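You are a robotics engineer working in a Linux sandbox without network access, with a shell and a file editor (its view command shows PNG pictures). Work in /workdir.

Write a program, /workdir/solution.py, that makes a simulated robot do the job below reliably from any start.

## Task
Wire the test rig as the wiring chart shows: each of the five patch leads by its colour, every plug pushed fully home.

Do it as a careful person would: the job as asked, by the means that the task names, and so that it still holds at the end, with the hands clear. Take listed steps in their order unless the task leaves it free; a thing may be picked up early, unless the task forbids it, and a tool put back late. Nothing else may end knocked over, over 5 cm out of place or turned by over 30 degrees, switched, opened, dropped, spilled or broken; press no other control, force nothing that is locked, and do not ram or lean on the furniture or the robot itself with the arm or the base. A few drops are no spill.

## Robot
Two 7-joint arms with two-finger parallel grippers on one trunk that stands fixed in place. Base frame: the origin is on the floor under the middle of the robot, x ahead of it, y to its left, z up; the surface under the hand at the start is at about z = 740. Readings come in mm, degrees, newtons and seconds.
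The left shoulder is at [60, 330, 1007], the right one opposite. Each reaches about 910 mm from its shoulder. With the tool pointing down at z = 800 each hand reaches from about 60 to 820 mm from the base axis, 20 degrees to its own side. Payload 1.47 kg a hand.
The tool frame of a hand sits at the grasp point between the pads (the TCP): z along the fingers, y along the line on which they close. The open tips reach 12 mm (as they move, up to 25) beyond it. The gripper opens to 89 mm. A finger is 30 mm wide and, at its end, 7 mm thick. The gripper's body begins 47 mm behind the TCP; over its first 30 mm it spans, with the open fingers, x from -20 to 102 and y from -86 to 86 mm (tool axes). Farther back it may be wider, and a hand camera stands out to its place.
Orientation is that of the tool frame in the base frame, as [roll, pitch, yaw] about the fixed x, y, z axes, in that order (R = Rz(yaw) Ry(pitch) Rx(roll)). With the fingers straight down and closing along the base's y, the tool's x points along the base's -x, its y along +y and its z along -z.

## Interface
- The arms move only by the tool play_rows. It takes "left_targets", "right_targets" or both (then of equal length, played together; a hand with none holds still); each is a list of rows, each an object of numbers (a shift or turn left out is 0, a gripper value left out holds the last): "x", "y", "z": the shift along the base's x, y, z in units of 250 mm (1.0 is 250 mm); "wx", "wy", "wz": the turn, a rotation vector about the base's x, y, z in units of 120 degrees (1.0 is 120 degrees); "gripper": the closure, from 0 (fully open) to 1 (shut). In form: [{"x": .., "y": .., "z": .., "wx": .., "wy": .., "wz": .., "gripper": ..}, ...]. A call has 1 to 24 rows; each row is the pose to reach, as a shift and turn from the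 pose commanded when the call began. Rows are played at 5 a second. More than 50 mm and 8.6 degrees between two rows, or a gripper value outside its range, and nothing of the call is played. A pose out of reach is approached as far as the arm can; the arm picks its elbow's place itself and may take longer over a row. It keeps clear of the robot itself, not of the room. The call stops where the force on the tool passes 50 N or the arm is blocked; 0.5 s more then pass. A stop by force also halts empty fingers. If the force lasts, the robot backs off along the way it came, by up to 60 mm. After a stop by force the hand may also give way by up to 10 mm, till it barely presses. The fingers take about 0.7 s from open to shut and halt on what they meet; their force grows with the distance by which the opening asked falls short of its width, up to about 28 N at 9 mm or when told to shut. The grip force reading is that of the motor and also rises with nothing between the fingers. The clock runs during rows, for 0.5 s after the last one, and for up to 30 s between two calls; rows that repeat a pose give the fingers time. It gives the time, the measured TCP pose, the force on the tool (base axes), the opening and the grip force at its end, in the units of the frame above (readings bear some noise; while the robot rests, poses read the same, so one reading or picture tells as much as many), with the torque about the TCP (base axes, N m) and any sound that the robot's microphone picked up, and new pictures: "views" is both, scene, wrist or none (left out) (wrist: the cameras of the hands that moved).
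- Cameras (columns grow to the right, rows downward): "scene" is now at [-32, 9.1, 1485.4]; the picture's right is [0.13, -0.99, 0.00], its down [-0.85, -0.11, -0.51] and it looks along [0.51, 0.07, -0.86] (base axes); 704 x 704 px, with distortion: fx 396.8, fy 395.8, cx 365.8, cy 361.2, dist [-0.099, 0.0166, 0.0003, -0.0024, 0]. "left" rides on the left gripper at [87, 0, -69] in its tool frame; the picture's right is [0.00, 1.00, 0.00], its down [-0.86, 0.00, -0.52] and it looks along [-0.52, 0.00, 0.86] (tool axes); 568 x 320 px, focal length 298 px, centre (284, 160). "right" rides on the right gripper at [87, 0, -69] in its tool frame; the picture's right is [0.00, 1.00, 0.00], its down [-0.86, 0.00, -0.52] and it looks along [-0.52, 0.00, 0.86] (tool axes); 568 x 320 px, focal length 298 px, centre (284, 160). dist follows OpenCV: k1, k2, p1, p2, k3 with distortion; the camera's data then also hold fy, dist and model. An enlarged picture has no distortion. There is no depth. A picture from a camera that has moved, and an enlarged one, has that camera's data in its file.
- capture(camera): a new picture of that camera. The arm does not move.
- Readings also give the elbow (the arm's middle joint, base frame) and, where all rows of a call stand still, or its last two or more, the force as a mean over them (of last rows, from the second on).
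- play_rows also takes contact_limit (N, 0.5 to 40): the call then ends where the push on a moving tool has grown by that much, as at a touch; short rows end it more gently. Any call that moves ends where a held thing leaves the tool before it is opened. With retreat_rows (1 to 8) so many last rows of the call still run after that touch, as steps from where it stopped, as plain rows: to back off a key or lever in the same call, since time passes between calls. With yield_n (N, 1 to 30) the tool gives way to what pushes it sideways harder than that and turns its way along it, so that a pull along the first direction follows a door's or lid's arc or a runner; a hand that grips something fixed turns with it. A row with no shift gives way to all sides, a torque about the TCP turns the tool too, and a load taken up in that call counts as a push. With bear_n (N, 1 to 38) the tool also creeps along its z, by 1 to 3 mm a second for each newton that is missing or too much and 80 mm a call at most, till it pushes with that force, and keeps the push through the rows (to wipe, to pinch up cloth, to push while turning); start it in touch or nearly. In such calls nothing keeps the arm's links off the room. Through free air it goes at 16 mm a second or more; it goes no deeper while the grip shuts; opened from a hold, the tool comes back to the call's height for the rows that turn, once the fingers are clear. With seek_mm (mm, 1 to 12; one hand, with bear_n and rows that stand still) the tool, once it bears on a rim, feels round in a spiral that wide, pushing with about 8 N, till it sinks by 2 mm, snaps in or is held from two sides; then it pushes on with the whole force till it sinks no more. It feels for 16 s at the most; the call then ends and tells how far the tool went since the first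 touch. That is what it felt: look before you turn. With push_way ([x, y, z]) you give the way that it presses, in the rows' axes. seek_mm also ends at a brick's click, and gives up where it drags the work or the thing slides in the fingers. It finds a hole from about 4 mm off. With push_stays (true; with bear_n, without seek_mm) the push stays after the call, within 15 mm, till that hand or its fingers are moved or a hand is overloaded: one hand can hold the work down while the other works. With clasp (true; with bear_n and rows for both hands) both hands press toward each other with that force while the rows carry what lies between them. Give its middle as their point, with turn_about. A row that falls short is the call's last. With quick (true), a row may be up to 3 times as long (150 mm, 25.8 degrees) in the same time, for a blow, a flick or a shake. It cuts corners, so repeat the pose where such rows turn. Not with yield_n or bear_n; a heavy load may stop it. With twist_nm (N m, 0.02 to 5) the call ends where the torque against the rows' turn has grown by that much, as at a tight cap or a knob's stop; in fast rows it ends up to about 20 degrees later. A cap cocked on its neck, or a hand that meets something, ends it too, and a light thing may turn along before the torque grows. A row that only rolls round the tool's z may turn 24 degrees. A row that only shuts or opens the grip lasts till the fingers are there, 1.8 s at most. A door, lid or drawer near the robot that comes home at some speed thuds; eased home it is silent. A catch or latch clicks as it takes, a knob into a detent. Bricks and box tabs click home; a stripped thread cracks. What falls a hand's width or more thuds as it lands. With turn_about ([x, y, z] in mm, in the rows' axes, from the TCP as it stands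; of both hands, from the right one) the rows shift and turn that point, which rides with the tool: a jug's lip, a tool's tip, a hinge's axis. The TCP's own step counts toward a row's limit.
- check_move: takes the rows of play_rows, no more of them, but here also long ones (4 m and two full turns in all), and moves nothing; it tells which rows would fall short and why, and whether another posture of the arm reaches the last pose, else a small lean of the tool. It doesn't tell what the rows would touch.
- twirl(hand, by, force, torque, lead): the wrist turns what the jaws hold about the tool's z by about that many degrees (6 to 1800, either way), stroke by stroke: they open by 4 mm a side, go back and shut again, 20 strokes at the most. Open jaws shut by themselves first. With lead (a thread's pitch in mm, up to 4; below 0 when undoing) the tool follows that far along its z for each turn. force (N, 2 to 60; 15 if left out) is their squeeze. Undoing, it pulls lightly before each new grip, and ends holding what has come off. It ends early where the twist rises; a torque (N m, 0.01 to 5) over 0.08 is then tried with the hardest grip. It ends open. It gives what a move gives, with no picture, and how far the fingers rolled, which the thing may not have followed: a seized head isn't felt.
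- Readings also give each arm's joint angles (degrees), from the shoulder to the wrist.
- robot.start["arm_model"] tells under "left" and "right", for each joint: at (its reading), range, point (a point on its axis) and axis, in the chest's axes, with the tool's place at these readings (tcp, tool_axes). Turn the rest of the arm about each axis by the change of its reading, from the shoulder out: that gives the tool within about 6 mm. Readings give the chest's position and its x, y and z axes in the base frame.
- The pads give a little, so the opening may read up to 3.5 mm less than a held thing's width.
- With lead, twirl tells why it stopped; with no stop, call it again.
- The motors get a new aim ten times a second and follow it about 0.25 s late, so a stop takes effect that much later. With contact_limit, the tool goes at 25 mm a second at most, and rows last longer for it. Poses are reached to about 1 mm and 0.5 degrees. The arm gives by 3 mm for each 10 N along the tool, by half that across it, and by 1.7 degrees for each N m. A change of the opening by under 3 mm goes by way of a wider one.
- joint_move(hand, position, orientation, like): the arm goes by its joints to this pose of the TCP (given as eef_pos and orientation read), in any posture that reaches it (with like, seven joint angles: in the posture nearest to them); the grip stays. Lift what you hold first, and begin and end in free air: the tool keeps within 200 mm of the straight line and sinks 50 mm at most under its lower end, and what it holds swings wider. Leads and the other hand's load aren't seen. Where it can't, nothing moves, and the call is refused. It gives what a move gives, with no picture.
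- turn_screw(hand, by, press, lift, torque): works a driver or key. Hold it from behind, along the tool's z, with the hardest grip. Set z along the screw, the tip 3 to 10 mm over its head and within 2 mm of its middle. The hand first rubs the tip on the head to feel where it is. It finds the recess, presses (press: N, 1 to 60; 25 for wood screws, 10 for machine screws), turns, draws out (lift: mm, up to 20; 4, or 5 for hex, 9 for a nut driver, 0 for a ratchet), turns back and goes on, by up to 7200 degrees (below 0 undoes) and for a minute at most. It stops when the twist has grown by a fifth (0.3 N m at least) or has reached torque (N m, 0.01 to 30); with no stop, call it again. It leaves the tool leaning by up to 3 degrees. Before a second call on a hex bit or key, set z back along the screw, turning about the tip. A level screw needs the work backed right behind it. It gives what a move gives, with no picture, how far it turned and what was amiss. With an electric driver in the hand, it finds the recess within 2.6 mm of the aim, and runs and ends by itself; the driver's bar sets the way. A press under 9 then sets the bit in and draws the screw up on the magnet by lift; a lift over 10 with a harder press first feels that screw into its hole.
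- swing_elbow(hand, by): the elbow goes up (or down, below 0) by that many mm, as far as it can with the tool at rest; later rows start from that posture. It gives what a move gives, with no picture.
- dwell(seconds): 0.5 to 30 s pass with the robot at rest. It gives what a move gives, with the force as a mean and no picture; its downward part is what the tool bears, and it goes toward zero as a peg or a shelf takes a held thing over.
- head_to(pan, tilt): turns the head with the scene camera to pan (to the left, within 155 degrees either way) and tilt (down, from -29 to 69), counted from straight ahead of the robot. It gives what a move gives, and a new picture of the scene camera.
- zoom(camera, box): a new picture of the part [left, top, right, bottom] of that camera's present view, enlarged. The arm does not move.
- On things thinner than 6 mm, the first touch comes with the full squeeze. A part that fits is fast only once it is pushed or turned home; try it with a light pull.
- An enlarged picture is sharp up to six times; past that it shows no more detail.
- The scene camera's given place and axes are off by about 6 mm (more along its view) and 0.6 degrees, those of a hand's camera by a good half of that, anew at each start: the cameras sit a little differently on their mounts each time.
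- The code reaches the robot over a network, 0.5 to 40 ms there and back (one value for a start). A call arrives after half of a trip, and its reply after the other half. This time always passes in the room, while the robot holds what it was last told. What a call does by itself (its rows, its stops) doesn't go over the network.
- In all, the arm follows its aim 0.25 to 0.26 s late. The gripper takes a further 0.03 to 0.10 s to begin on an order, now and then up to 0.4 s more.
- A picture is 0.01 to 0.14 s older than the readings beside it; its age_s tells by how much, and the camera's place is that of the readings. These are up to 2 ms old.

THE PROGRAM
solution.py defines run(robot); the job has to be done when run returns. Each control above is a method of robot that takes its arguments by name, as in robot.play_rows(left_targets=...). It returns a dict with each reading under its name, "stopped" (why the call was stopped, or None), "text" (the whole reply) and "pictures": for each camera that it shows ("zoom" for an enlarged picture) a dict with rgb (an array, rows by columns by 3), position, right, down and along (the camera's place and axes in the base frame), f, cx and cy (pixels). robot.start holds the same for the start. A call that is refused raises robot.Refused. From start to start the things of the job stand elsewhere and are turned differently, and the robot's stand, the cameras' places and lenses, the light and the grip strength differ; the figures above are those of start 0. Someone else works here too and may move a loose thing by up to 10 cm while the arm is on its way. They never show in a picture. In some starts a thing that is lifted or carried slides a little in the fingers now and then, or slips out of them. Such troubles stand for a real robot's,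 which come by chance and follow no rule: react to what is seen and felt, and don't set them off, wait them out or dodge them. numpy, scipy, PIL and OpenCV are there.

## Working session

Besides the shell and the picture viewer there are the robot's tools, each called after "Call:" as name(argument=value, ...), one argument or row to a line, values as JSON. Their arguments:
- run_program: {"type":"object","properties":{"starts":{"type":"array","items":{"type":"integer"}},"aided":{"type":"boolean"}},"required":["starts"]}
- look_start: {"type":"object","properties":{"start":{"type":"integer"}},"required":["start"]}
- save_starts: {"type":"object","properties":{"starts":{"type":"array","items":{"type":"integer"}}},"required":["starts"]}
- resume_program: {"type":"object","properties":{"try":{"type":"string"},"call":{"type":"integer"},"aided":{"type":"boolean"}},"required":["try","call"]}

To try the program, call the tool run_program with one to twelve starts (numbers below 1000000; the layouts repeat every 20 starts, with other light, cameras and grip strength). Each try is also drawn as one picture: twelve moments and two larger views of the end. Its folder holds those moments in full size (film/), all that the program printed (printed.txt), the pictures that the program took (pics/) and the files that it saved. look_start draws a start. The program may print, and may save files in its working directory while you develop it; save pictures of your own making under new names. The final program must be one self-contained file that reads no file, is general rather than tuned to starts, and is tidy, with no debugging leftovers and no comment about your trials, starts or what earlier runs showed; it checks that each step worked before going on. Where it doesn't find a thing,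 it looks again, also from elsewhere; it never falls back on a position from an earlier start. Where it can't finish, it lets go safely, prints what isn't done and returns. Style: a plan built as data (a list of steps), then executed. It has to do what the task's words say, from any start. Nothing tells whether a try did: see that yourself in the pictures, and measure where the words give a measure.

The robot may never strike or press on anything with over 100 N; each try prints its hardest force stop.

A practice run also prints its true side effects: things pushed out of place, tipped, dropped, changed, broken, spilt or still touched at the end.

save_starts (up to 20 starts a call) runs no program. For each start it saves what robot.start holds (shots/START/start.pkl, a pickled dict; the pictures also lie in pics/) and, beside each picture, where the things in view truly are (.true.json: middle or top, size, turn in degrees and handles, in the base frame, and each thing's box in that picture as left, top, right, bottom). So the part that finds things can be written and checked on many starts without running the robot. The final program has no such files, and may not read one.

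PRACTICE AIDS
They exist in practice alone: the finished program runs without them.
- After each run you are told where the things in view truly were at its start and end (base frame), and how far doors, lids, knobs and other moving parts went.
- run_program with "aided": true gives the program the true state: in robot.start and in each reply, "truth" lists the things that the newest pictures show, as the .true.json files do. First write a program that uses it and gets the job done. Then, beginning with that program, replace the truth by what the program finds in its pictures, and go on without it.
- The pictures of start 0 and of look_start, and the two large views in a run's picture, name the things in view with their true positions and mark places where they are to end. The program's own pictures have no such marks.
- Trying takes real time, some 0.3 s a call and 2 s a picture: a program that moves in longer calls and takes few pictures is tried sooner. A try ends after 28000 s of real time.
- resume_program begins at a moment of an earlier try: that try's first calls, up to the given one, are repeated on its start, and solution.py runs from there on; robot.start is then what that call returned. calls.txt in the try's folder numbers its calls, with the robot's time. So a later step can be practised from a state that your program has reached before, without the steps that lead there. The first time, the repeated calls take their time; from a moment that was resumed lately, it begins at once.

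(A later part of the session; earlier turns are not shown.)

```bash
cd /workdir; ls; cat src/a_head.py
```

```text
dev
pics
runs
shots
solution.py
src
start0
v
"""Wire the test rig as its chart shows.

The head camera finds the rig and reads the chart.  Each plug is measured with a hand camera,
taken with a leaning grip so that it can be turned pin down, aimed by sight and pushed till it
snaps home.  While the first plug of a lead is carried, the second one hangs from it and is laid
on the free table in front of the rig, where it is picked up next.

Units are mm, degrees and newtons.  A hand's pose is [x, y, z, yaw, roll, lean]: at zero angles the
fingers point down with the camera toward the robot, and a positive lean tips the wrist away from
the camera's side.
"""
from collections import namedtuple
from contextlib import suppress
from functools import lru_cache
from itertools import islice, product

import cv2
import numpy as np
from scipy.ndimage import maximum_filter
from scipy.optimize import least_squares
from scipy.signal import fftconvolve
from scipy.spatial.transform import Rotation

# The rig in its own frame: from the middle of its foot, x to its back, y to the supply's end.
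SOCKETS = {
    "SUPPLY +": (-12, 172, 75), "SUPPLY -": (-12, 124, 75), "SUPPLY EARTH": (-48, 148, 75),
    "BRIDGE DC +": (22, 48, 55), "BRIDGE DC -": (-13, 48, 55), "BRIDGE EARTH": (-48, 12, 55),
    "BRIDGE OUT A": (22, -44, 55), "BRIDGE OUT B": (-30, -44, 55),
    "LOAD 20 OHM": (-10, -112, 55), "LOAD 10 OHM": (-10, -164, 55),
    "LOAD COM": (-48, -112, 55), "LOAD 5 OHM": (-48, -164, 55),
}
SOCKET_POINTS = np.array(list(SOCKETS.values()), float)
RING_RADIUS = 7.9
RING_COLOURS = {"+": "red", "-": "black", "EARTH": "green"}     # by the last word of a socket's name
RIG_BOXES = [
    ((-80, -205, 0), (80, 205, 15)),    # board
    ((-70, 88, 0), (70, 208, 75)),      # supply
    ((-70, -73, 0), (70, 77, 55)),      # bridge
    ((-70, -193, 0), (70, -83, 55)),    # load
    ((35, -186, 0), (68, -90, 87)),     # resistor
]
GREY_SPOTS = np.array([(x, -138, 55) for x in (-55, -45, -35, -15, -5)]
                      + [(x, y, 55) for x in (-15, 0, 15) for y in (-92, -184)], float)
TABLE_Z = 740.0

# The chart in its own frame: from the middle of its foot, x to its back.  Its diagram repeats
# the rig's sockets at nearly full size.
CHART_LEAN, CHART_HALF_WIDTH, CHART_HEIGHT = 28.0, 213.0, 306.0
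CHART_UP = np.array([np.sin(np.radians(CHART_LEAN)), 0, np.cos(np.radians(CHART_LEAN))])
CHART_DOTS = (np.outer(0.99 * SOCKET_POINTS[:, 0] + 188, CHART_UP)
              + np.outer(0.98 * SOCKET_POINTS[:, 1], [0, 1, 0]))

# A plug in its own frame: from the middle of its body, z along the pin.
FRONT, PIN = 15.0, 16.0                 # z of the body's front face, and the pin's length
PIN_RADIUS = 2.0
BODY = np.array([6.2, 6.2, 14.6])       # half sizes of the body's outline
ROUNDING = 2.5
BOOT = ((-16.5, 3.9), (-23.5, 2.8))     # z and radius at two places of the cone behind the body

# The gripper in the tool frame, with a margin.  The fingers' y counts from the pad's face.
PAD_CORNER = np.array([-15.3, 0.0, 25.0])
FINGER_BOXES = [
    ((-15.3, 0, -17), (15.3, 7, 25)),
    ((-9.5, 7, -20), (9.5, 13.5, 17.5)),
    ((-14, 0, -47), (14, 22, -17)),
]
HAND_BOXES = [
    ((-18, -69, -65), (18, 69, -36)),       # knuckles
    ((-29, -57, -90), (29, 57, -44)),       # body
    ((-41, -57, -150), (41, 57, -90)),
    ((72, -19, -100), (108, 19, -62)),      # camera
    ((35, -15, -128), (80, 15, -82)),
    ((-55, -55, -295), (55, 55, -150)),     # wrist
]
HAND_BOUNDS = ((-45, -90, -300), (110, 90, 30))

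# For each lead colour but black: weights on log R, G, B, and the level that each sum has to pass.
HUES = {
    "red": [((1, -1, 0), 0.70)],
    "green": [((-0.5, 1, -0.5), 0.40), ((-1, 1, 0), 0.25)],
    "yellow": [((0, 1, -1), 1.00), ((1, -1, 0), -0.15)],
    "blue": [((-0.25, -0.75, 1), 0.62)],
}
# For black, and for black that mirrors the light: the weight on any tint, and the level of darkness.
BLACKS = {"black": (1.5, 0.8), "shiny black": (4.0, 0.4)}
# The share of its level that a shade still has at a plug's edge.
PALEST = {"red": 0.6, "green": 0.7, "yellow": 0.6, "blue": 0.75, "black": 0.9, "shiny black": 0.9}
SHADES = {**{colour: [colour] for colour in HUES}, "black": list(BLACKS)}

TRAVEL_Z = 990.0        # a hand at this height passes over the wired rig
STAND_OFF = 50.0        # from a plug, for the last look before it is taken
HOVER = PIN + 18.0      # of a plug's front face over its socket, for aiming

# For the left hand, mirrored for the right: a point of the rig, the distance, and yaw, roll, lean.
CALIBRATION_VIEWS = [((-15, 110, 60), 270, (70, 0, 25)), ((-15, 70, 60), 250, (0, 0, 12)),
                     ((-15, 10, 55), 210, (0, 0, -25))]
LEANING_SLANTS = (60, 52, 68, 45, 36)     # grips with which a plug can be put in
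UPRIGHT_SLANTS = (15, 30, 0)            # grips that only serve to move it
AIMS = [(0, 0), (0, 0), (1.5, 0), (-1.5, 0), (0, 1.5), (0, -1.5)]       # from the middle of a socket
EASY_POSTURE = [40, -40, -35, 135, -25, 90, -150]
LEFT_SHOULDER = np.array([60.0, 330.0, 1007.0])
ARM_GIVE = 0.15         # mm for each newton across the tool
WRIST_BEHIND = 260.0    # from the TCP
WRIST_ROOM = 250.0      # from the shoulder; any nearer, and the elbow folds up against its stop

SIDE = {"left": 1, "right": -1}
UP = np.array([0.0, 0.0, 1.0])
DOWN = np.diag([-1.0, 1.0, -1.0])

Frame = namedtuple("Frame", "at axes")
Box = namedtuple("Box", "frame low high")


class Trouble(Exception):
    """A step did not work; it may be tried again."""


# ---------------------------------------------------------------- geometry

def unit(v):
    return v / np.linalg.norm(v, axis=-1, keepdims=True)


def turn(vector):
    return Rotation.from_rotvec(np.asarray(vector, float), degrees=True).as_matrix()


def standing(x, y, z, yaw):
    return Frame(np.array([x, y, z], float), turn(UP * yaw))


def heading(frame):
    return np.degrees(np.arctan2(frame.axes[1, 0], frame.axes[0, 0]))


def outward(frame, points):
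    """Points given in a frame, in the frame's parent."""
    return np.asarray(points, float) @ frame.axes.T + frame.at


def inward(frame, points):
    return (np.asarray(points, float) - frame.at) @ frame.axes


def within(frame, other):
    """Another frame, as seen from a frame."""
    return Frame(inward(frame, other.at), frame.axes.T @ other.axes)


def attached(frame, local):
    return Frame(outward(frame, local.at), frame.axes @ local.axes)


def nudged(frame, change):
    """A frame shifted along and turned about its own axes."""
    return attached(frame, Frame(np.asarray(change[:3], float), turn(change[3:])))


def carrier(frame, local):
    """The frame from which a frame is seen as local."""
    axes = frame.axes @ local.axes.T
    return Frame(frame.at - axes @ local.at, axes)


def along(at, axis):
    """A frame with its z along an axis and its x as far up as it can be."""
    level = unit(np.cross(axis, UP - [1e-3, 0, 0]))
    return Frame(at, np.stack([np.cross(level, axis), level, axis], 1))


def angle_between(a, b):
    return np.degrees(np.arccos(np.clip(a @ b, -1, 1)))


def pin_tip(plug):
    return outward(plug, [0, 0, FRONT + PIN])


def closest_point(rays):
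    """The point nearest to rays (origin, direction), and by how much it misses them."""
    across = [np.eye(3) - np.outer(d, d) for _, d in rays]
    point = np.linalg.solve(sum(across), sum(a @ o for a, (o, _) in zip(across, rays)))
    return point, max(np.linalg.norm(a @ (point - o)) for a, (o, _) in zip(across, rays))


def inside(boxes, points):
    """Whether any of the points lies in any of the boxes."""
    return any(np.all((local > box.low) & (local < box.high), axis=-1).any()
               for box in boxes for local in [inward(box.frame, points)])


def crossings(box, eye, points):
    """Where the lines from an eye through points enter a box (1 is at the point), or infinity."""
    start = inward(box.frame, eye)
    ways = inward(box.frame, points) - start + 1e-9
    ends = np.stack([(box.low - start) / ways, (box.high - start) / ways])
    enter, leave = ends.min(axis=0).max(axis=-1), ends.max(axis=0).min(axis=-1)
    return np.where((enter < leave) & (leave > 0), enter, np.inf)
```

```bash
cd /workdir; cat src/c_move.py
```

```text
# ---------------------------------------------------------------- the hands

def other_hand(hand):
    return "right" if hand == "left" else "left"


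def tool_frame(pose):
    return Frame(np.array(pose[:3], float), Rotation.from_euler("ZXY", pose[3:], degrees=True).as_matrix() @ DOWN)


def tool_pose(hand, frame):
    """A tool frame as a pose whose yaw lies on the side to which that wrist turns freely."""
    yaw, roll, lean = Rotation.from_matrix(frame.axes @ DOWN).as_euler("ZXY", degrees=True)
    return np.array([*frame.at, SIDE[hand] * ((SIDE[hand] * yaw + 70) % 360 - 70), roll, lean])


def shifted(pose, by):
    return pose + np.append(by, np.zeros(3))


def drawn_back(pose, distance):
    """A pose moved back along the fingers."""
    return shifted(pose, -distance * tool_frame(pose).axes[:, 2])


def at_height(pose, z):
    return np.array([*pose[:2], z, *pose[3:]])


def eased(start, end, count):
    """Poses from one to another, with a gentle start and end."""
    return [start + (end - start) * (1 - np.cos(np.pi * k / count)) / 2 for k in range(1, count + 1)]


def grip_frame(slant, depth):
    """A plug in the tool frame.  It lies at a slant to the pads' end, which stays behind the body's
    front face and reaches past the plug's axis by depth."""
    axes = turn([0, 90 - slant, 0])
    ahead = 3.5 - FRONT - 2 * PAD_CORNER[0] * np.cos(np.radians(slant))
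    return Frame(PAD_CORNER + axes @ [depth, 0, ahead], axes)


def finger_boxes(width):
    boxes = []
    for box in FINGER_BOXES:
        corners = np.array(box, float) + [0, width / 2, 0]
        boxes += [np.sort(corners * [1, sign, 1], axis=0) for sign in (1, -1)]
    return boxes


@lru_cache(maxsize=None)
def gripper_points(width):
    grids = [np.meshgrid(*(np.linspace(a, b, int((b - a) / 11) + 2) for a, b in zip(*box)))
             for box in finger_boxes(width) + HAND_BOXES]
    return np.concatenate([np.reshape(grid, (3, -1)).T for grid in grids])


def collides(poses, width, obstacles):
    return inside(obstacles, np.concatenate([outward(tool_frame(pose), gripper_points(width)) for pose in poses]))


def cramp(hand, poses):
    """By how much the wrist comes too near to its shoulder on the way through poses."""
    wrists = [drawn_back(pose, WRIST_BEHIND)[:3] for a, b in zip(poses, poses[1:]) for pose in np.linspace(a, b, 5)]
    return max(0, WRIST_ROOM - np.linalg.norm(wrists - LEFT_SHOULDER * [1, SIDE[hand], 1], axis=1).min())


class Body:
    """The robot's arms and head, with its latest readings."""

    def __init__(self, robot):
        self.robot, self.state = robot, robot.start
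        self.sounds, self.at_rest = "", True

    def call(self, control, **arguments):
        try:
            reply = getattr(self.robot, control)(**arguments)
        except self.robot.Refused as reason:
            raise Trouble(f"{control} was refused: {reason}")
        self.sounds += "".join(line for line in reply["text"].splitlines() if line.startswith("heard"))
        if "left_eef_pos" in reply:
            self.state, self.at_rest = reply, False
        return reply

    def rest(self):
        """Let the last move die away."""
        if not self.at_rest:
            self.call("dwell", seconds=0.5)
            self.at_rest = True

    def frame(self, hand):
        axes = Rotation.from_euler("xyz", self.state[f"{hand}_orientation"], degrees=True).as_matrix()
        return Frame(np.array(self.state[f"{hand}_eef_pos"], float), axes)

    def pose(self, hand):
        return tool_pose(hand, self.frame(hand))

    def width(self, hand):
        return self.state[f"{hand}_width"]

    def wound_up(self, hand):
        strays = np.abs(np.subtract(self.state[f"{hand}_joint angles"], EASY_POSTURE))
        return np.any(strays[[0, 2, 4]] > (50, 55, 100))

    def holds(self, hand):
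        return 6 < self.width(hand) < 20 and self.state[f"{hand}_finger_force"] > 12

    def rows(self, hand, poses, step, sweep):
        """Rows through poses from where the hand is, each with the number of the pose it leads to."""
        start, last, rows = self.frame(hand), self.pose(hand), []
        for number, pose in enumerate(poses):
            way = pose - last
            count = max(1, int(np.ceil(max(np.linalg.norm(way[:3]) / step, np.abs(way[3:]).sum() / sweep))))
            for k in range(1, count + 1):
                frame = tool_frame(last + way * k / count)
                spin = Rotation.from_matrix(frame.axes @ start.axes.T).as_rotvec(degrees=True)
                values = np.append((frame.at - start.at) / 250, spin / 120).tolist()
                rows.append((number, dict(zip(("x", "y", "z", "wx", "wy", "wz"), values))))
            last = pose
        return rows

    def can_reach(self, hand, poses):
        rows = [row for _, row in self.rows(hand, poses, 300, 50)]
        try:
            return "every row is in reach" in self.robot.check_move(**{f"{hand}_targets": rows})["text"]
        except self.robot.Refused:
            return False

    def move(self, hand, *poses, step=45.0, opening=None, touch=None):
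        """Go through poses.  With touch (N), stop at a contact and tell whether there was one."""
        options = {"contact_limit": touch} if touch else {}
        grip = {} if opening is None else {"gripper": 1 - opening / 89}
        held = self.holds(hand) and opening is None
        for _ in range(6):
            rows = self.rows(hand, poses, step, 8.0)
            self.call("play_rows", **{f"{hand}_targets": [{**row, **grip} for _, row in rows[:24]]}, **options)
            if held and not self.holds(hand):
                raise Trouble("the plug left the fingers")
            if self.state["stopped"] or len(rows) <= 24:
                break
            poses = poses[rows[24][0]:]
        if self.state["stopped"] and touch:
            return True
        if self.state["stopped"] or np.linalg.norm(self.frame(hand).at - poses[-1][:3]) > 15:
            raise Trouble(f"the {hand} hand did not arrive: {self.state['stopped']}")
        return False

    def settle(self, hand, local, target, tolerance):
        """Work off what a move left of the way, till a point of the tool is at a target."""
        for _ in range(4):
            miss = target - outward(self.frame(hand), local)
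            if np.linalg.norm(miss * [1, 1, 0.4]) < tolerance:
                return
            if np.linalg.norm(miss) > 10:
                raise Trouble(f"the {hand} hand strays from its way")
            self.move(hand, shifted(self.pose(hand), 0.7 * miss))

    def unwind(self, hand, pose):
        """Go through free air to a pose, in a posture far from the joints' ends."""
        frame = tool_frame(pose)
        self.call("joint_move", hand=hand, position=frame.at.tolist(), like=EASY_POSTURE,
                  orientation=Rotation.from_matrix(frame.axes).as_euler("xyz", degrees=True).tolist())

    def grip(self, hand, opening):
        self.call("play_rows", **{f"{hand}_targets": [{"gripper": 1 - opening / 89}] * 2})

    def press(self, hand, force):
        """Push down, letting off the side load of the last push.  Gives the mm that the tool sank."""
        x, y, _ = np.multiply(self.state[f"{hand}_contact_force"], ARM_GIVE / 250).tolist()
        height = self.frame(hand).at[2]
        self.call("play_rows", **{f"{hand}_targets": [{"x": x, "y": y}] * 8}, bear_n=force, push_way=[0, 0, -1])
        return height - self.frame(hand).at[2]


class Eyes:
    """The three cameras, with what is known of their mounts and their colour casts."""

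    def __init__(self, body):
        self.body, self.pictures = body, dict(body.state["pictures"])
        self.mounts = {hand: within(body.frame(hand), camera_frame(self.pictures[hand])) for hand in SIDE}
        self.errors = {camera: np.zeros(6) for camera in self.pictures}
        self.greys = {camera: np.full(3, 150.0) for camera in self.pictures}

    def turn_head(self, point):
        x, y, z = point - self.pictures["scene"]["position"]
        pan, tilt = np.degrees([np.arctan2(y, x), np.arctan2(-z, np.hypot(x, y))])
        self.pictures["scene"] = self.body.call("head_to", pan=float(pan), tilt=float(min(tilt, 68)))["pictures"]["scene"]

    def aim(self, hand, point, distance, yaw, roll, lean):
        """The pose at which a hand's camera faces a point from a distance."""
        camera = attached(tool_frame([0, 0, 0, yaw, roll, lean]), self.mounts[hand])
        return np.array([*(point - outward(camera, distance * UP)), yaw, roll, lean])

    def look(self, camera, point, span):
        """A view enlarged round a point so that its height spans that many mm there."""
        self.body.rest()
        whole = self.pictures[camera]
        frame = camera_frame(whole) if camera == "scene" else attached(self.body.frame(camera), self.mounts[camera])
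        size = np.array(whole["rgb"].shape[1::-1])
        x, y, z = inward(nudged(frame, self.errors[camera]), point)
        half = size / 2 * np.clip(span * whole["f"] / z / size[1], 1 / 6, 0.98)
        middle = np.clip(np.array([whole["cx"], whole["cy"]]) + whole["f"] * np.array([x, y]) / z, half, size - half)
        box = np.round(np.append(middle - half, middle + half)).astype(int).tolist()
        picture = self.body.call("zoom", camera=camera, box=box)["pictures"]["zoom"]
        return View(picture, self.errors[camera], self.greys[camera])
```

```bash
cd /workdir; cat src/d_job.py
```

```text
# ---------------------------------------------------------------- the job

class Job:
    """What is known of the bench, and the steps of the plan."""

    def __init__(self, robot):
        self.body = Body(robot)
        self.eyes = Eyes(self.body)
        self.rig = self.chart = None
        self.sightings, self.overview = [], []
        self.wiring = {}        # socket: the colour it is to get
        self.seated = {}        # socket: the colour that is in it
        self.entered = {}       # socket: whether the pin that has gone into it has snapped
        self.hints = {}         # colour: where a loose plug of it was laid
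        self.missed = []        # the poses at which taking a plug has failed
        self.grips = {}         # hand: the plug that it holds, in the tool frame

    # ------------------------------------------------------------ getting about

    def socket(self, name):
        return outward(self.rig, SOCKETS[name])

    def chart_box(self):
        board = attached(self.chart, Frame(np.zeros(3), turn([0, CHART_LEAN, 0])))
        return Box(board, (-8, -CHART_HALF_WIDTH - 8, -20), (60, CHART_HALF_WIDTH + 8, CHART_HEIGHT + 8))

    def solids(self):
        """The table, the chart and the rig."""
        return ([Box(self.rig, (-2000, -2000, -2000), (2000, 2000, 0)), self.chart_box()]
                + [Box(self.rig, *corners) for corners in RIG_BOXES])

    def obstacles(self, plug_at):
        """What a hand has to keep off while it works on the plug at a point."""
        points = [point for point in map(self.socket, self.seated) if np.linalg.norm((point - plug_at)[:2]) > 5]
        return self.solids() + [Box(Frame(point, self.rig.axes), (-9, -9, 0), (9, 9, 48)) for point in points]

    def route(self, hand, pose):
        """Poses that lead to a pose: straight if it is near, else up, across over everything, and down."""
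        start = self.body.pose(hand)
        tops = [at_height(end, TRAVEL_Z) for end in (start, pose) if end[2] < TRAVEL_Z - 10]
        return [pose] if np.abs(pose - start).max() < 25 else [*tops, pose]

    def travel(self, hand, pose, opening=None):
        self.body.move(hand, *self.route(hand, pose), opening=opening)

    def stand_by_pose(self, hand):
        """Beside the rig, out of the head's view, with the hand's camera on the sockets."""
        x, y, z = outward(self.rig, [-60, 370 * SIDE[hand], 170])
        return np.array([max(x, 320), y, z, 0, -50 * SIDE[hand], 0])

    def stands_by(self, hand):
        return self.rig and np.abs(self.body.pose(hand) - self.stand_by_pose(hand)).max() < 8

    def stand_by(self, hand):
        if not self.stands_by(hand):
            if self.body.wound_up(hand):
                self.park(hand)
            self.travel(hand, self.stand_by_pose(hand))

    def clear_hands(self):
        for hand in SIDE:
            self.stand_by(hand)

    def park(self, hand):
        """Go high up at the robot's side, and bring the arm into an easy posture."""
        pose = np.array([330, 450 * SIDE[hand], 1060, 0, 0, 0])
        with suppress(Trouble):
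            self.travel(hand, pose)
        self.body.unwind(hand, pose)

    def hand_for(self, *places):
        """The hand on the side of some places, once the other one is out of its way."""
        hand = "left" if inward(self.rig, places)[:, 1].sum() > 0 else "right"
        self.stand_by(other_hand(hand))
        if self.body.wound_up(hand):
            self.park(hand)
        return hand

    # ------------------------------------------------------------ the rig and the chart

    def learn_grey(self, camera, views):
        samples = [view.colours(pixels[view.shows(pixels, 2)])[0] for view in views
                   for pixels in [view.pixels(outward(self.rig, GREY_SPOTS))] if view.shows(pixels, 2).any()]
        self.eyes.greys[camera] = self.eyes.greys[camera] * np.median(np.concatenate(samples), axis=0)

    def sight_rig(self, camera, point, span):
        view = self.eyes.look(camera, point, span)
        rig, _ = match_rig(view, self.rig, (15, 15, 3))
        numbers, pixels = sight_rings(view, rig)
        self.sightings.append((camera, view, numbers, pixels))
        return view, len(numbers)

    def adjust(self):
        self.rig, errors = adjust(self.rig, self.sightings)
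        self.eyes.errors.update(errors)

    def find_rig(self):
        for y in (0, 300, -300):
            ahead = standing(440, y, TABLE_Z, 0)
            self.eyes.turn_head(ahead.at)
            rig, fit = match_rig(self.eyes.look("scene", ahead.at + 55 * UP, 800), ahead, (150, 220, 30))
            if fit > 0.35:
                self.rig, self.sightings = rig, []
                self.eyes.turn_head(rig.at)
                view, count = self.sight_rig("scene", rig.at + 55 * UP, 440)
                if count >= 6:
                    self.adjust()
                    return self.learn_grey("scene", [view])
        raise Trouble("the rig is not in sight")

    def read_chart(self):
        chart = attached(self.rig, standing(190, 0, 0, 0))
        for span, reach in ((800, (100, 250, 21)), (480, (15, 15, 3))):
            view = self.eyes.look("scene", outward(chart, 188 * CHART_UP), span)
            chart, fit = match_chart(view, chart, reach)
        leads = read_wiring(view, chart)
        if fit < 0.3 or any(len(sockets) != 2 for sockets in leads.values()):
            raise Trouble("the chart cannot be read")
        self.chart = chart
        self.wiring = {socket: colour for colour, sockets in leads.items() for socket in sockets}

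    def calibrate(self, hand):
        """Measure how a hand's camera sits, from views of the sockets."""
        side, views, count = SIDE[hand], [], 0
        for place, distance, angles in CALIBRATION_VIEWS:
            point = outward(self.rig, np.multiply(place, [1, side, 1]))
            self.body.move(hand, self.eyes.aim(hand, point, distance, *np.multiply(angles, [side, side, 1])))
            view, seen = self.sight_rig(hand, point, 0.7 * distance)
            views.append(view)
            count += seen
        self.stand_by(hand)
        if count < 15:
            raise Trouble(f"the {hand} camera sees too few sockets")
        self.adjust()
        self.sight_rig(hand, self.rig.at + 60 * UP, 200)
        self.adjust()
        self.learn_grey(hand, views)

    def follow_rig(self):
        """Take the rig's new place if it has been moved."""
        view = self.eyes.look("scene", self.rig.at + 55 * UP, 620)
        (near, near_fit), (far, far_fit) = (match_rig(view, self.rig, reach) for reach in ((0, 0, 0), (110, 110, 15)))
        rig, fit = (far, far_fit) if far_fit > near_fit + 0.1 else (near, near_fit)
        if fit > 0.25 and np.abs(outward(rig, SOCKET_POINTS) - outward(self.rig, SOCKET_POINTS)).max() > 3.5:
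            self.rig = rig

    # ------------------------------------------------------------ finding plugs

    def look_round(self):
        self.clear_hands()
        self.follow_rig()
        self.overview = [self.eyes.look("scene", outward(self.rig, [-30, 290 * side, 0]), 680) for side in (1, -1)]

    def likely_places(self, colour):
        """Where the head's pictures show something like a loose plug, the likeliest first."""
        doubtful = ([Box(self.rig, *corners) for corners in RIG_BOXES]
                    + [Box(tool_frame(self.stand_by_pose(hand)), *HAND_BOUNDS) for hand in SIDE])
        found = []
        for view, (rank, shade) in product(self.overview, enumerate(SHADES[colour])):
            for score, pixel, _ in plug_spots(view, shade, view.scale(self.rig.at)):
                eye, way = view.ray(pixel)
                place = eye + way * (TABLE_Z + 12 - eye[2]) / way[2]
                x, y, _ = inward(self.rig, place)
                if -250 < x < 200 and abs(y) < 600 and crossings(self.chart_box(), eye, place) > 1:
                    doubt = any(crossings(box, eye, place) < 1 for box in doubtful)
                    found.append((score - 0.5 * doubt - 0.1 * rank, place))
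        places = []
        for _, place in sorted(found, key=lambda f: -f[0]):
            if all(np.linalg.norm(place - other) > 70 for other in places):
                places.append(place)
        return places

    def places(self, colour):
        yield from [self.hints.pop(colour)] if colour in self.hints else self.likely_places(colour)[:1]
        self.look_round()
        yield from self.likely_places(colour)[:4]
        for x, y in product((-150, 30), (0, 300, -300)):
            yield outward(self.rig, [x, y, 12])

    def two_views(self, hand, place, back, lean, span):
        """A place as a hand sees it from two sides, or no views if it is out of reach."""
        poses = [np.array([place[0] - back, place[1] + y * SIDE[hand], TRAVEL_Z, 0, 0, lean]) for y in (80, -50)]
        views = []
        for pose in poses if self.body.can_reach(hand, poses) else []:
            self.travel(hand, pose, 89)
            views.append(self.eyes.look(hand, place, span))
            views[-1].fingers = self.fingers(hand)
        return views

    def loose(self, plug):
        """Whether a plug is neither one that stands in a socket nor just a socket's ring."""
        gaps = np.linalg.norm(outward(self.rig, SOCKET_POINTS) + 8 * UP - plug.at, axis=1)
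        return abs(plug.axes[2, 2]) < 0.6 or gaps.min() > 18

    def find_plugs(self, colour, socket):
        """Search till a loose plug of a colour is seen clearly.  Gives the hand that saw the best
        one, and the plugs there, the most freely lying first."""
        best = (0, "left", [])
        for place in self.places(colour):
            hand = self.hand_for(place, self.socket(socket))
            views = self.two_views(hand, place, 55, 10, 240)
            for shade in SHADES[colour] if views else []:
                finds = [find for find in stereo_plugs(views, shade, place, self.solids()) if self.loose(find[1])]
                if finds and finds[0][0] > best[0]:
                    plugs = [plug for share, plug in finds if share > finds[0][0] - 0.15]
                    best = finds[0][0], hand, sorted(plugs, key=lambda plug: clutter(views, plug))
                if best[0] > 0.7:
                    return best[1:]
        return best[1:]

    def check_socket(self, views, socket):
        """Note whether the views show a socket's plug home.  Gives the plug if it stands there."""
        point, colour = self.socket(socket), self.wiring[socket]
        plug = standing_plug(views, colour, point, RING_COLOURS.get(socket.split()[-1]))
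        self.seated.pop(socket, None)
        if plug and plug.at[2] - FRONT - point[2] < 1.7:
            self.seated[socket] = colour
        return plug

    def examine(self, socket):
        """Look closely at a socket.  Gives the hand that looked, and the plug if it stands there."""
        point = self.socket(socket)
        hand = self.hand_for(point)
        views = self.two_views(hand, point + 20 * UP, 110, -5, 90)
        return hand, views and self.check_socket(views, socket)

    def inspect(self):
        """Look whether the plugs are still home: from afar, then closely where there is a doubt."""
        self.clear_hands()
        self.follow_rig()
        views = [self.eyes.look(camera, outward(self.rig, [-15, y * side, 80]), span)
                 for hand, side in SIDE.items() for camera, y, span in (("scene", 100, 230), (hand, 70, 170))]
        for socket in list(self.seated):
            self.check_socket(views, socket)
            if socket not in self.seated:
                self.examine(socket)
        self.clear_hands()

    # ------------------------------------------------------------ taking a plug

    def grasps(self, hand, plug, slants):
        """Ways to take a plug as (cost, grip, pose), the best first."""
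        level = along(plug.at, plug.axes[:, 2])
        roll = heading(within(level, plug))
        ways = []
        for slant, depth, spin in product(slants, (8, 6, 4), range(-180, 180, 10)):
            grip = grip_frame(slant, depth)
            pose = tool_pose(hand, carrier(nudged(level, [0, 0, 0, 0, 0, spin]), grip))
            if abs(pose[4]) < 40 and -45 < pose[5] < 68:
                skew = abs((spin - roll + 45) % 90 - 45)
                cost = (abs(slant - slants[0]) / 8 + (8 - depth) / 4 + abs(pose[4]) / 15 + (skew / 12) ** 2
                        + abs(pose[3]) / 60)
                ways.append((cost, grip, pose))
        return sorted(ways, key=lambda way: way[0])

    def free_grasp(self, hand, plug, slants, opening):
        """The best (grip, pose) for a plug that is free and in reach, or None."""
        lowest = min(pin_tip(plug)[2] - 1, plug.at[2] - np.abs(plug.axes[2]) @ BODY)
        ground = Box(standing(*plug.at[:2], min(lowest, plug.at[2] - 6.5), 0), (-60, -60, -20), (60, 60, 0))
        obstacles = self.obstacles(plug.at) + [ground]
        free = (way for way in self.grasps(hand, plug, slants)
                if all(np.abs(way[2] - missed).max() > 10 for missed in self.missed)
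                and not collides([drawn_back(way[2], d) for d in (0, 25, STAND_OFF)], opening, obstacles))
        for _, grip, pose in islice(free, 4):
            if self.body.can_reach(hand, [*self.route(hand, drawn_back(pose, STAND_OFF)), pose]):
                return grip, pose
        return None

    def take(self, hand, plugs, colour, slants):
        """Take the first of some plugs that a hand can get at.  Tells whether there was one."""
        for plug in plugs:
            opening = 22 if abs(plug.axes[2, 2]) < 0.15 else 30
            way = self.free_grasp(hand, plug, slants, opening)
            if way:
                try:
                    self.stand_by(other_hand(hand))
                    self.travel(hand, drawn_back(way[1], STAND_OFF), opening)
                    plug = self.sight_plug(hand, plug, colour)
                    way = self.free_grasp(hand, plug, slants, opening) or way
                    self.close_on(hand, plug, *way)
                except Trouble:
                    self.missed.append(way[1])
                    raise
                return True
        return False

    def fingers(self, hand):
        return [Box(self.body.frame(hand), *box) for box in finger_boxes(self.body.width(hand))]

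    def sight_plug(self, hand, plug, colour):
        view = self.eyes.look(hand, plug.at, 90)
        view.fingers = self.fingers(hand)
        for shade in SHADES[colour]:
            fitted, shares = fit_plug([view], plug, shade, slack=(1.5, 1.5, 1.5, 4, 4, 8))
            if shares[0] > 0.35:
                return fitted
        raise Trouble(f"the {colour} plug is no longer in its place")

    def close_on(self, hand, plug, grip, pose):
        """Come down on a plug in the plane of the pads, and grip it."""
        across = tool_frame(pose).axes[:, 1]
        lift = 8 * unit(UP - across[2] * across)
        near = shifted(pose, lift)
        self.body.move(hand, drawn_back(near, 25), near, step=15)
        self.body.settle(hand, grip.at, outward(tool_frame(near), grip.at), 1.0)
        goal = shifted(self.body.pose(hand), -lift)
        if self.body.move(hand, goal, step=2, touch=3) and self.body.pose(hand)[2] > goal[2] + 3:
            self.body.move(hand, goal, step=2, touch=5)
        self.body.grip(hand, 0)
        if not self.body.holds(hand):
            raise Trouble("the fingers missed the plug")
        self.grips[hand] = Frame(within(self.body.frame(hand), plug).at * [1, 0, 1], grip.axes)

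    def let_go(self, hand):
        self.body.grip(hand, 24)
        self.body.move(hand, drawn_back(self.body.pose(hand), 60), step=15)

    def put_down(self, hand):
        """Lay the held plug on the free table before the rig."""
        start = self.body.pose(hand)
        y = np.clip(inward(self.rig, start[:3])[1], -60, 60)
        over = np.array([*outward(self.rig, [-190, y, 170]), 15 * SIDE[hand], 0, 10])
        self.body.move(hand, at_height(start, max(start[2] + 40, over[2])), over, shifted(over, -90 * UP), step=15)
        self.body.move(hand, shifted(over, -145 * UP), step=4, touch=4)
        self.let_go(hand)

    def lay_other_end(self, hand, colour, socket):
        """Lift the lead till its other plug hangs free, and lower that onto the table before the rig."""
        start = self.body.pose(hand)
        y = np.clip(SOCKETS[socket][1] - 110 * np.sign(SOCKETS[socket][1]), -35, 35)
        lean = self.upright(hand, self.rig.at, 0, 0)[5] + 30
        for x in (-235, -215, -190):
            over = np.array([*outward(self.rig, [x, y + 40 * SIDE[hand], 350]), -30 * SIDE[hand], 0, lean])
            top, low = np.array([start[0] - 70, start[1], over[2], 0, 0, lean]), shifted(over, -105 * UP)
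            if self.body.can_reach(hand, [top, over, low]):
                break
        self.body.move(hand, shifted(start, 20 * UP), *eased(shifted(start, 20 * UP), top, 21))
        self.body.move(hand, *eased(top, over, 15))
        self.body.move(hand, *eased(over, low, 16))
        self.hints[colour] = outward(self.rig, [-160, y, 20])

    # ------------------------------------------------------------ plugging in

    def upright(self, hand, point, yaw, height):
        """The pose that holds the plug pin down with its front face at a height over a point."""
        plug = Frame(point + (FRONT + height) * UP, turn(UP * yaw) @ DOWN)
        return tool_pose(hand, carrier(plug, self.grips[hand]))

    def way_in(self, hand, socket):
        """A free yaw for a socket, and the poses that carry the held plug to the hover over it.  At
        the rig's ends a lead's first plug comes in rolled, so that its cable falls to the inside."""
        point, start, y = self.socket(socket), self.body.pose(hand), SOCKETS[socket][1]
        roll = 20 * np.sign(y) if abs(y) > 140 and self.wiring[socket] not in self.seated.values() else 0
        obstacles, ways = self.obstacles(point), []
        for (back, rise), yaw in product(((70, 10), (10, 70)), (0, 15, -15, 30, -30, 45, -45, 65, 90)):
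            yaw = heading(self.rig) + SIDE[hand] * yaw
            home, hover = (self.upright(hand, point, yaw, height) for height in (0, HOVER))
            gate = hover + [*turn(UP * yaw) @ [-back, 0, rise], 0, roll, 0]
            lift = [shifted(start, 30 * UP), np.array([*start[:2], gate[2], yaw, 0, 0])] if start[2] < gate[2] else []
            hanging = [shifted(pose, -20 * UP) for pose in np.linspace([start, *lift][-1], gate, 6)]
            if not collides([*hanging, gate, (hover + gate) / 2, hover, home, drawn_back(home, 30)], 24, obstacles):
                ways.append((cramp(hand, [*lift[1:], gate, hover, home]), yaw, [*lift, gate, hover], home))
        for _, yaw, poses, home in sorted(ways, key=lambda way: way[0]):
            if self.body.can_reach(hand, [*poses, home]):
                return yaw, poses
        raise Trouble(f"the hand has no room at {socket}")

    def clear_cable(self, hand, colour, socket):
        """While the held plug's cable hangs across the socket, lift it and lay it to one side."""
        point, hover = self.socket(socket), self.body.pose(hand)
        for side in np.sign(SOCKETS[socket][1]) * np.array([-1, 1, 1]):
            if not cable_across(self.eyes.look(hand, point, 100), point, colour):
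                return
            aside = hover + [*self.rig.axes @ [-30, 70 * side, 10], 0, -20 * side, 0]
            poses = [shifted(hover, 80 * UP), shifted(aside, 70 * UP), aside, hover]
            hanging = [shifted(pose, -20 * UP) for pose in np.linspace(aside, hover, 4)[:-1]]
            if not collides(hanging, 14, self.obstacles(point)) and self.body.can_reach(hand, poses):
                self.body.move(hand, *poses, step=15)

    def sight_grip(self, hand, colour, socket):
        """Measure how the plug lies in the fingers, from both hands and against the socket's ring."""
        point = self.socket(socket)
        views = [self.eyes.look(camera, point + 38 * UP, 100) for camera in (hand, other_hand(hand))]
        for view in views:
            view.fingers = self.fingers(hand)
            ring = ring_centre(view, point, 4)
            if ring is not None:
                view.camera = view.camera._replace(at=view.camera.at + point - ring)
        tool = self.body.frame(hand)
        prior = attached(tool, self.grips[hand])
        plug, shares = held_plug(views, colour, prior, self.body.width(hand))
        if shares.min() < 0.3:
            raise Trouble(f"the {colour} plug cannot be made out in the fingers")
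        pin = plug.axes[:, 2]
        sideways = unit(np.cross(tool.axes[:, 1], pin))
        plug = Frame(plug.at, np.stack([sideways, np.cross(pin, sideways), pin], 1))
        self.grips[hand] = within(tool, follow_pin(views[1], plug))

    def enter(self, hand, colour, socket):
        """Carry the held plug to a socket and bring its pin into the hole."""
        point = self.socket(socket)
        yaw, poses = self.way_in(hand, socket)
        self.body.move(hand, *poses, step=20)
        if colour not in self.seated.values():
            self.clear_cable(hand, colour, socket)
        for aim in AIMS:
            self.sight_grip(hand, colour, socket)
            half_in = self.upright(hand, point, yaw, PIN / 2)
            if half_in[5] > -8 or collides([half_in], 14, self.obstacles(point)):
                raise Trouble(f"the {colour} plug has slid too far in the fingers")
            target, tip = point + [*aim, 0], pin_tip(self.grips[hand])
            self.body.move(hand, self.upright(hand, target, yaw, PIN + 4), step=10)
            self.body.settle(hand, tip, target + 4 * UP, 0.7)
            self.body.move(hand, shifted(self.body.pose(hand), -13 * UP), step=1.5, touch=6)
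            if outward(self.body.frame(hand), tip)[2] < point[2] - 3:
                self.entered[socket] = False
                return
            self.body.move(hand, self.upright(hand, point, yaw, HOVER), step=10)
        raise Trouble(f"the {colour} plug does not enter {socket}")

    def take_higher(self, hand, rise):
        """Take a new hold on a standing plug.  The first move also lets off the arm's push."""
        pose = shifted(self.body.pose(hand), rise * UP)
        self.body.grip(hand, 24)
        self.body.move(hand, shifted(pose, 10 * UP))
        self.body.move(hand, pose)
        self.body.grip(hand, 0)

    def push_home(self, hand, colour, socket):
        """Push till the plug has snapped in and sinks no more, with the fingers still clear of the panel."""
        self.body.sounds = ""
        for force in (20, 20, 22, 22, 25, 22):
            sunk = self.body.press(hand, force)
            clearance = outward(self.body.frame(hand), PAD_CORNER * [-1, 1, 1])[2] - self.socket(socket)[2]
            if not self.body.holds(hand):
                break
            self.entered[socket] |= "snap" in self.body.sounds
            if not self.entered[socket] or clearance < 0.8:
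                self.take_higher(hand, np.clip(6 - clearance, 0, 6))
            elif sunk < 0.5:
                self.seated[socket] = colour
                break
        self.let_go(hand)
        if socket not in self.seated:
            raise Trouble(f"the {colour} plug was not felt to go home in {socket}")

    def draw_up(self, hand, plug, socket, height):
        """Take a plug that stands in a socket, and pull its front face up to a height."""
        if not plug or not self.take(hand, [plug], self.wiring[socket], LEANING_SLANTS):
            raise Trouble(f"the plug in {socket} is out of the fingers' reach")
        self.seated.pop(socket, None)
        rise = self.socket(socket)[2] + height + FRONT - plug.at[2]
        self.body.move(hand, shifted(self.body.pose(hand), max(rise, 0) * UP), step=3)

    def plug_in(self, hand, colour, socket):
        if colour not in self.seated.values():
            self.lay_other_end(hand, colour, socket)
        self.enter(hand, colour, socket)
        self.push_home(hand, colour, socket)

    def fetch(self, colour, socket):
        """Take a loose plug so that it can be put in, and give the hand that holds it."""
        hand, plugs = self.find_plugs(colour, socket)
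        for slants, hand in product((LEANING_SLANTS, UPRIGHT_SLANTS), (hand, other_hand(hand))):
            if self.take(hand, plugs, colour, slants):
                if slants == LEANING_SLANTS:
                    return hand
                raise Trouble(f"the {colour} plug has to be laid down afresh")
        for first in [name for name in self.seated if self.seated[name] == colour]:
            hand, plug = self.examine(first)        # putting this end in anew lays the other one elsewhere
            self.draw_up(hand, plug, first, PIN + 9)
            self.plug_in(hand, colour, first)
        raise Trouble(f"no loose {colour} plug was within reach")

    def connect(self, colour, socket):
        """Put a plug into a socket.  One that stands too high in it is eased up and pushed again."""
        hand, plug = self.examine(socket) if socket in self.entered else (None, None)
        if plug and socket not in self.seated:
            self.draw_up(hand, plug, socket, PIN / 2)
            self.push_home(hand, colour, socket)
        if socket not in self.seated:
            self.plug_in(self.fetch(colour, socket), colour, socket)

    def recover(self):
        """After a trouble: put down what is held, and take the hands out of the way."""
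        self.overview = []
        for hand in SIDE:
            with suppress(Trouble):
                if self.body.holds(hand):
                    self.put_down(hand)
            with suppress(Trouble):
                if not self.stands_by(hand):
                    with suppress(Trouble):
                        self.let_go(hand)
                    self.park(hand)

    def wiring_plan(self):
        """The leads from the back of the rig to its front, each from its outer socket inward."""
        def order(socket):
            lead = [SOCKETS[name][0] for name, colour in self.wiring.items() if colour == self.wiring[socket]]
            return -sum(lead), self.wiring[socket], -abs(SOCKETS[socket][1])
        return [("connect", self.wiring[socket], socket) for socket in sorted(self.wiring, key=order)
                if socket not in self.seated]


PREPARATION = [("park", "left"), ("park", "right"), ("find_rig",), ("read_chart",), ("calibrate", "left"),
               ("calibrate", "right"), ("look_round",)]
ATTEMPTS, ROUNDS = 7, 3


def attempt(job, name, *arguments):
    """Carry out a step, again if need be.  Tells whether it worked."""
    for _ in range(ATTEMPTS):
        try:
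            getattr(job, name)(*arguments)
            return True
        except (Trouble, ValueError, cv2.error) as trouble:
            print(f"{name} {' '.join(arguments)}: {trouble}")
            job.recover()
    return False


def run(robot):
    job = Job(robot)
    if not all(attempt(job, *step) for step in PREPARATION):
        print("Not done: no lead is connected.")
        return
    for _ in range(ROUNDS):
        plan = job.wiring_plan()
        if plan:
            for step in plan + [("inspect",)]:
                attempt(job, *step)
    missing = [f"{colour} to {socket}" for _, colour, socket in job.wiring_plan()]
    print(f"Not done: {', '.join(missing)}." if missing else "All five leads are connected.")
```

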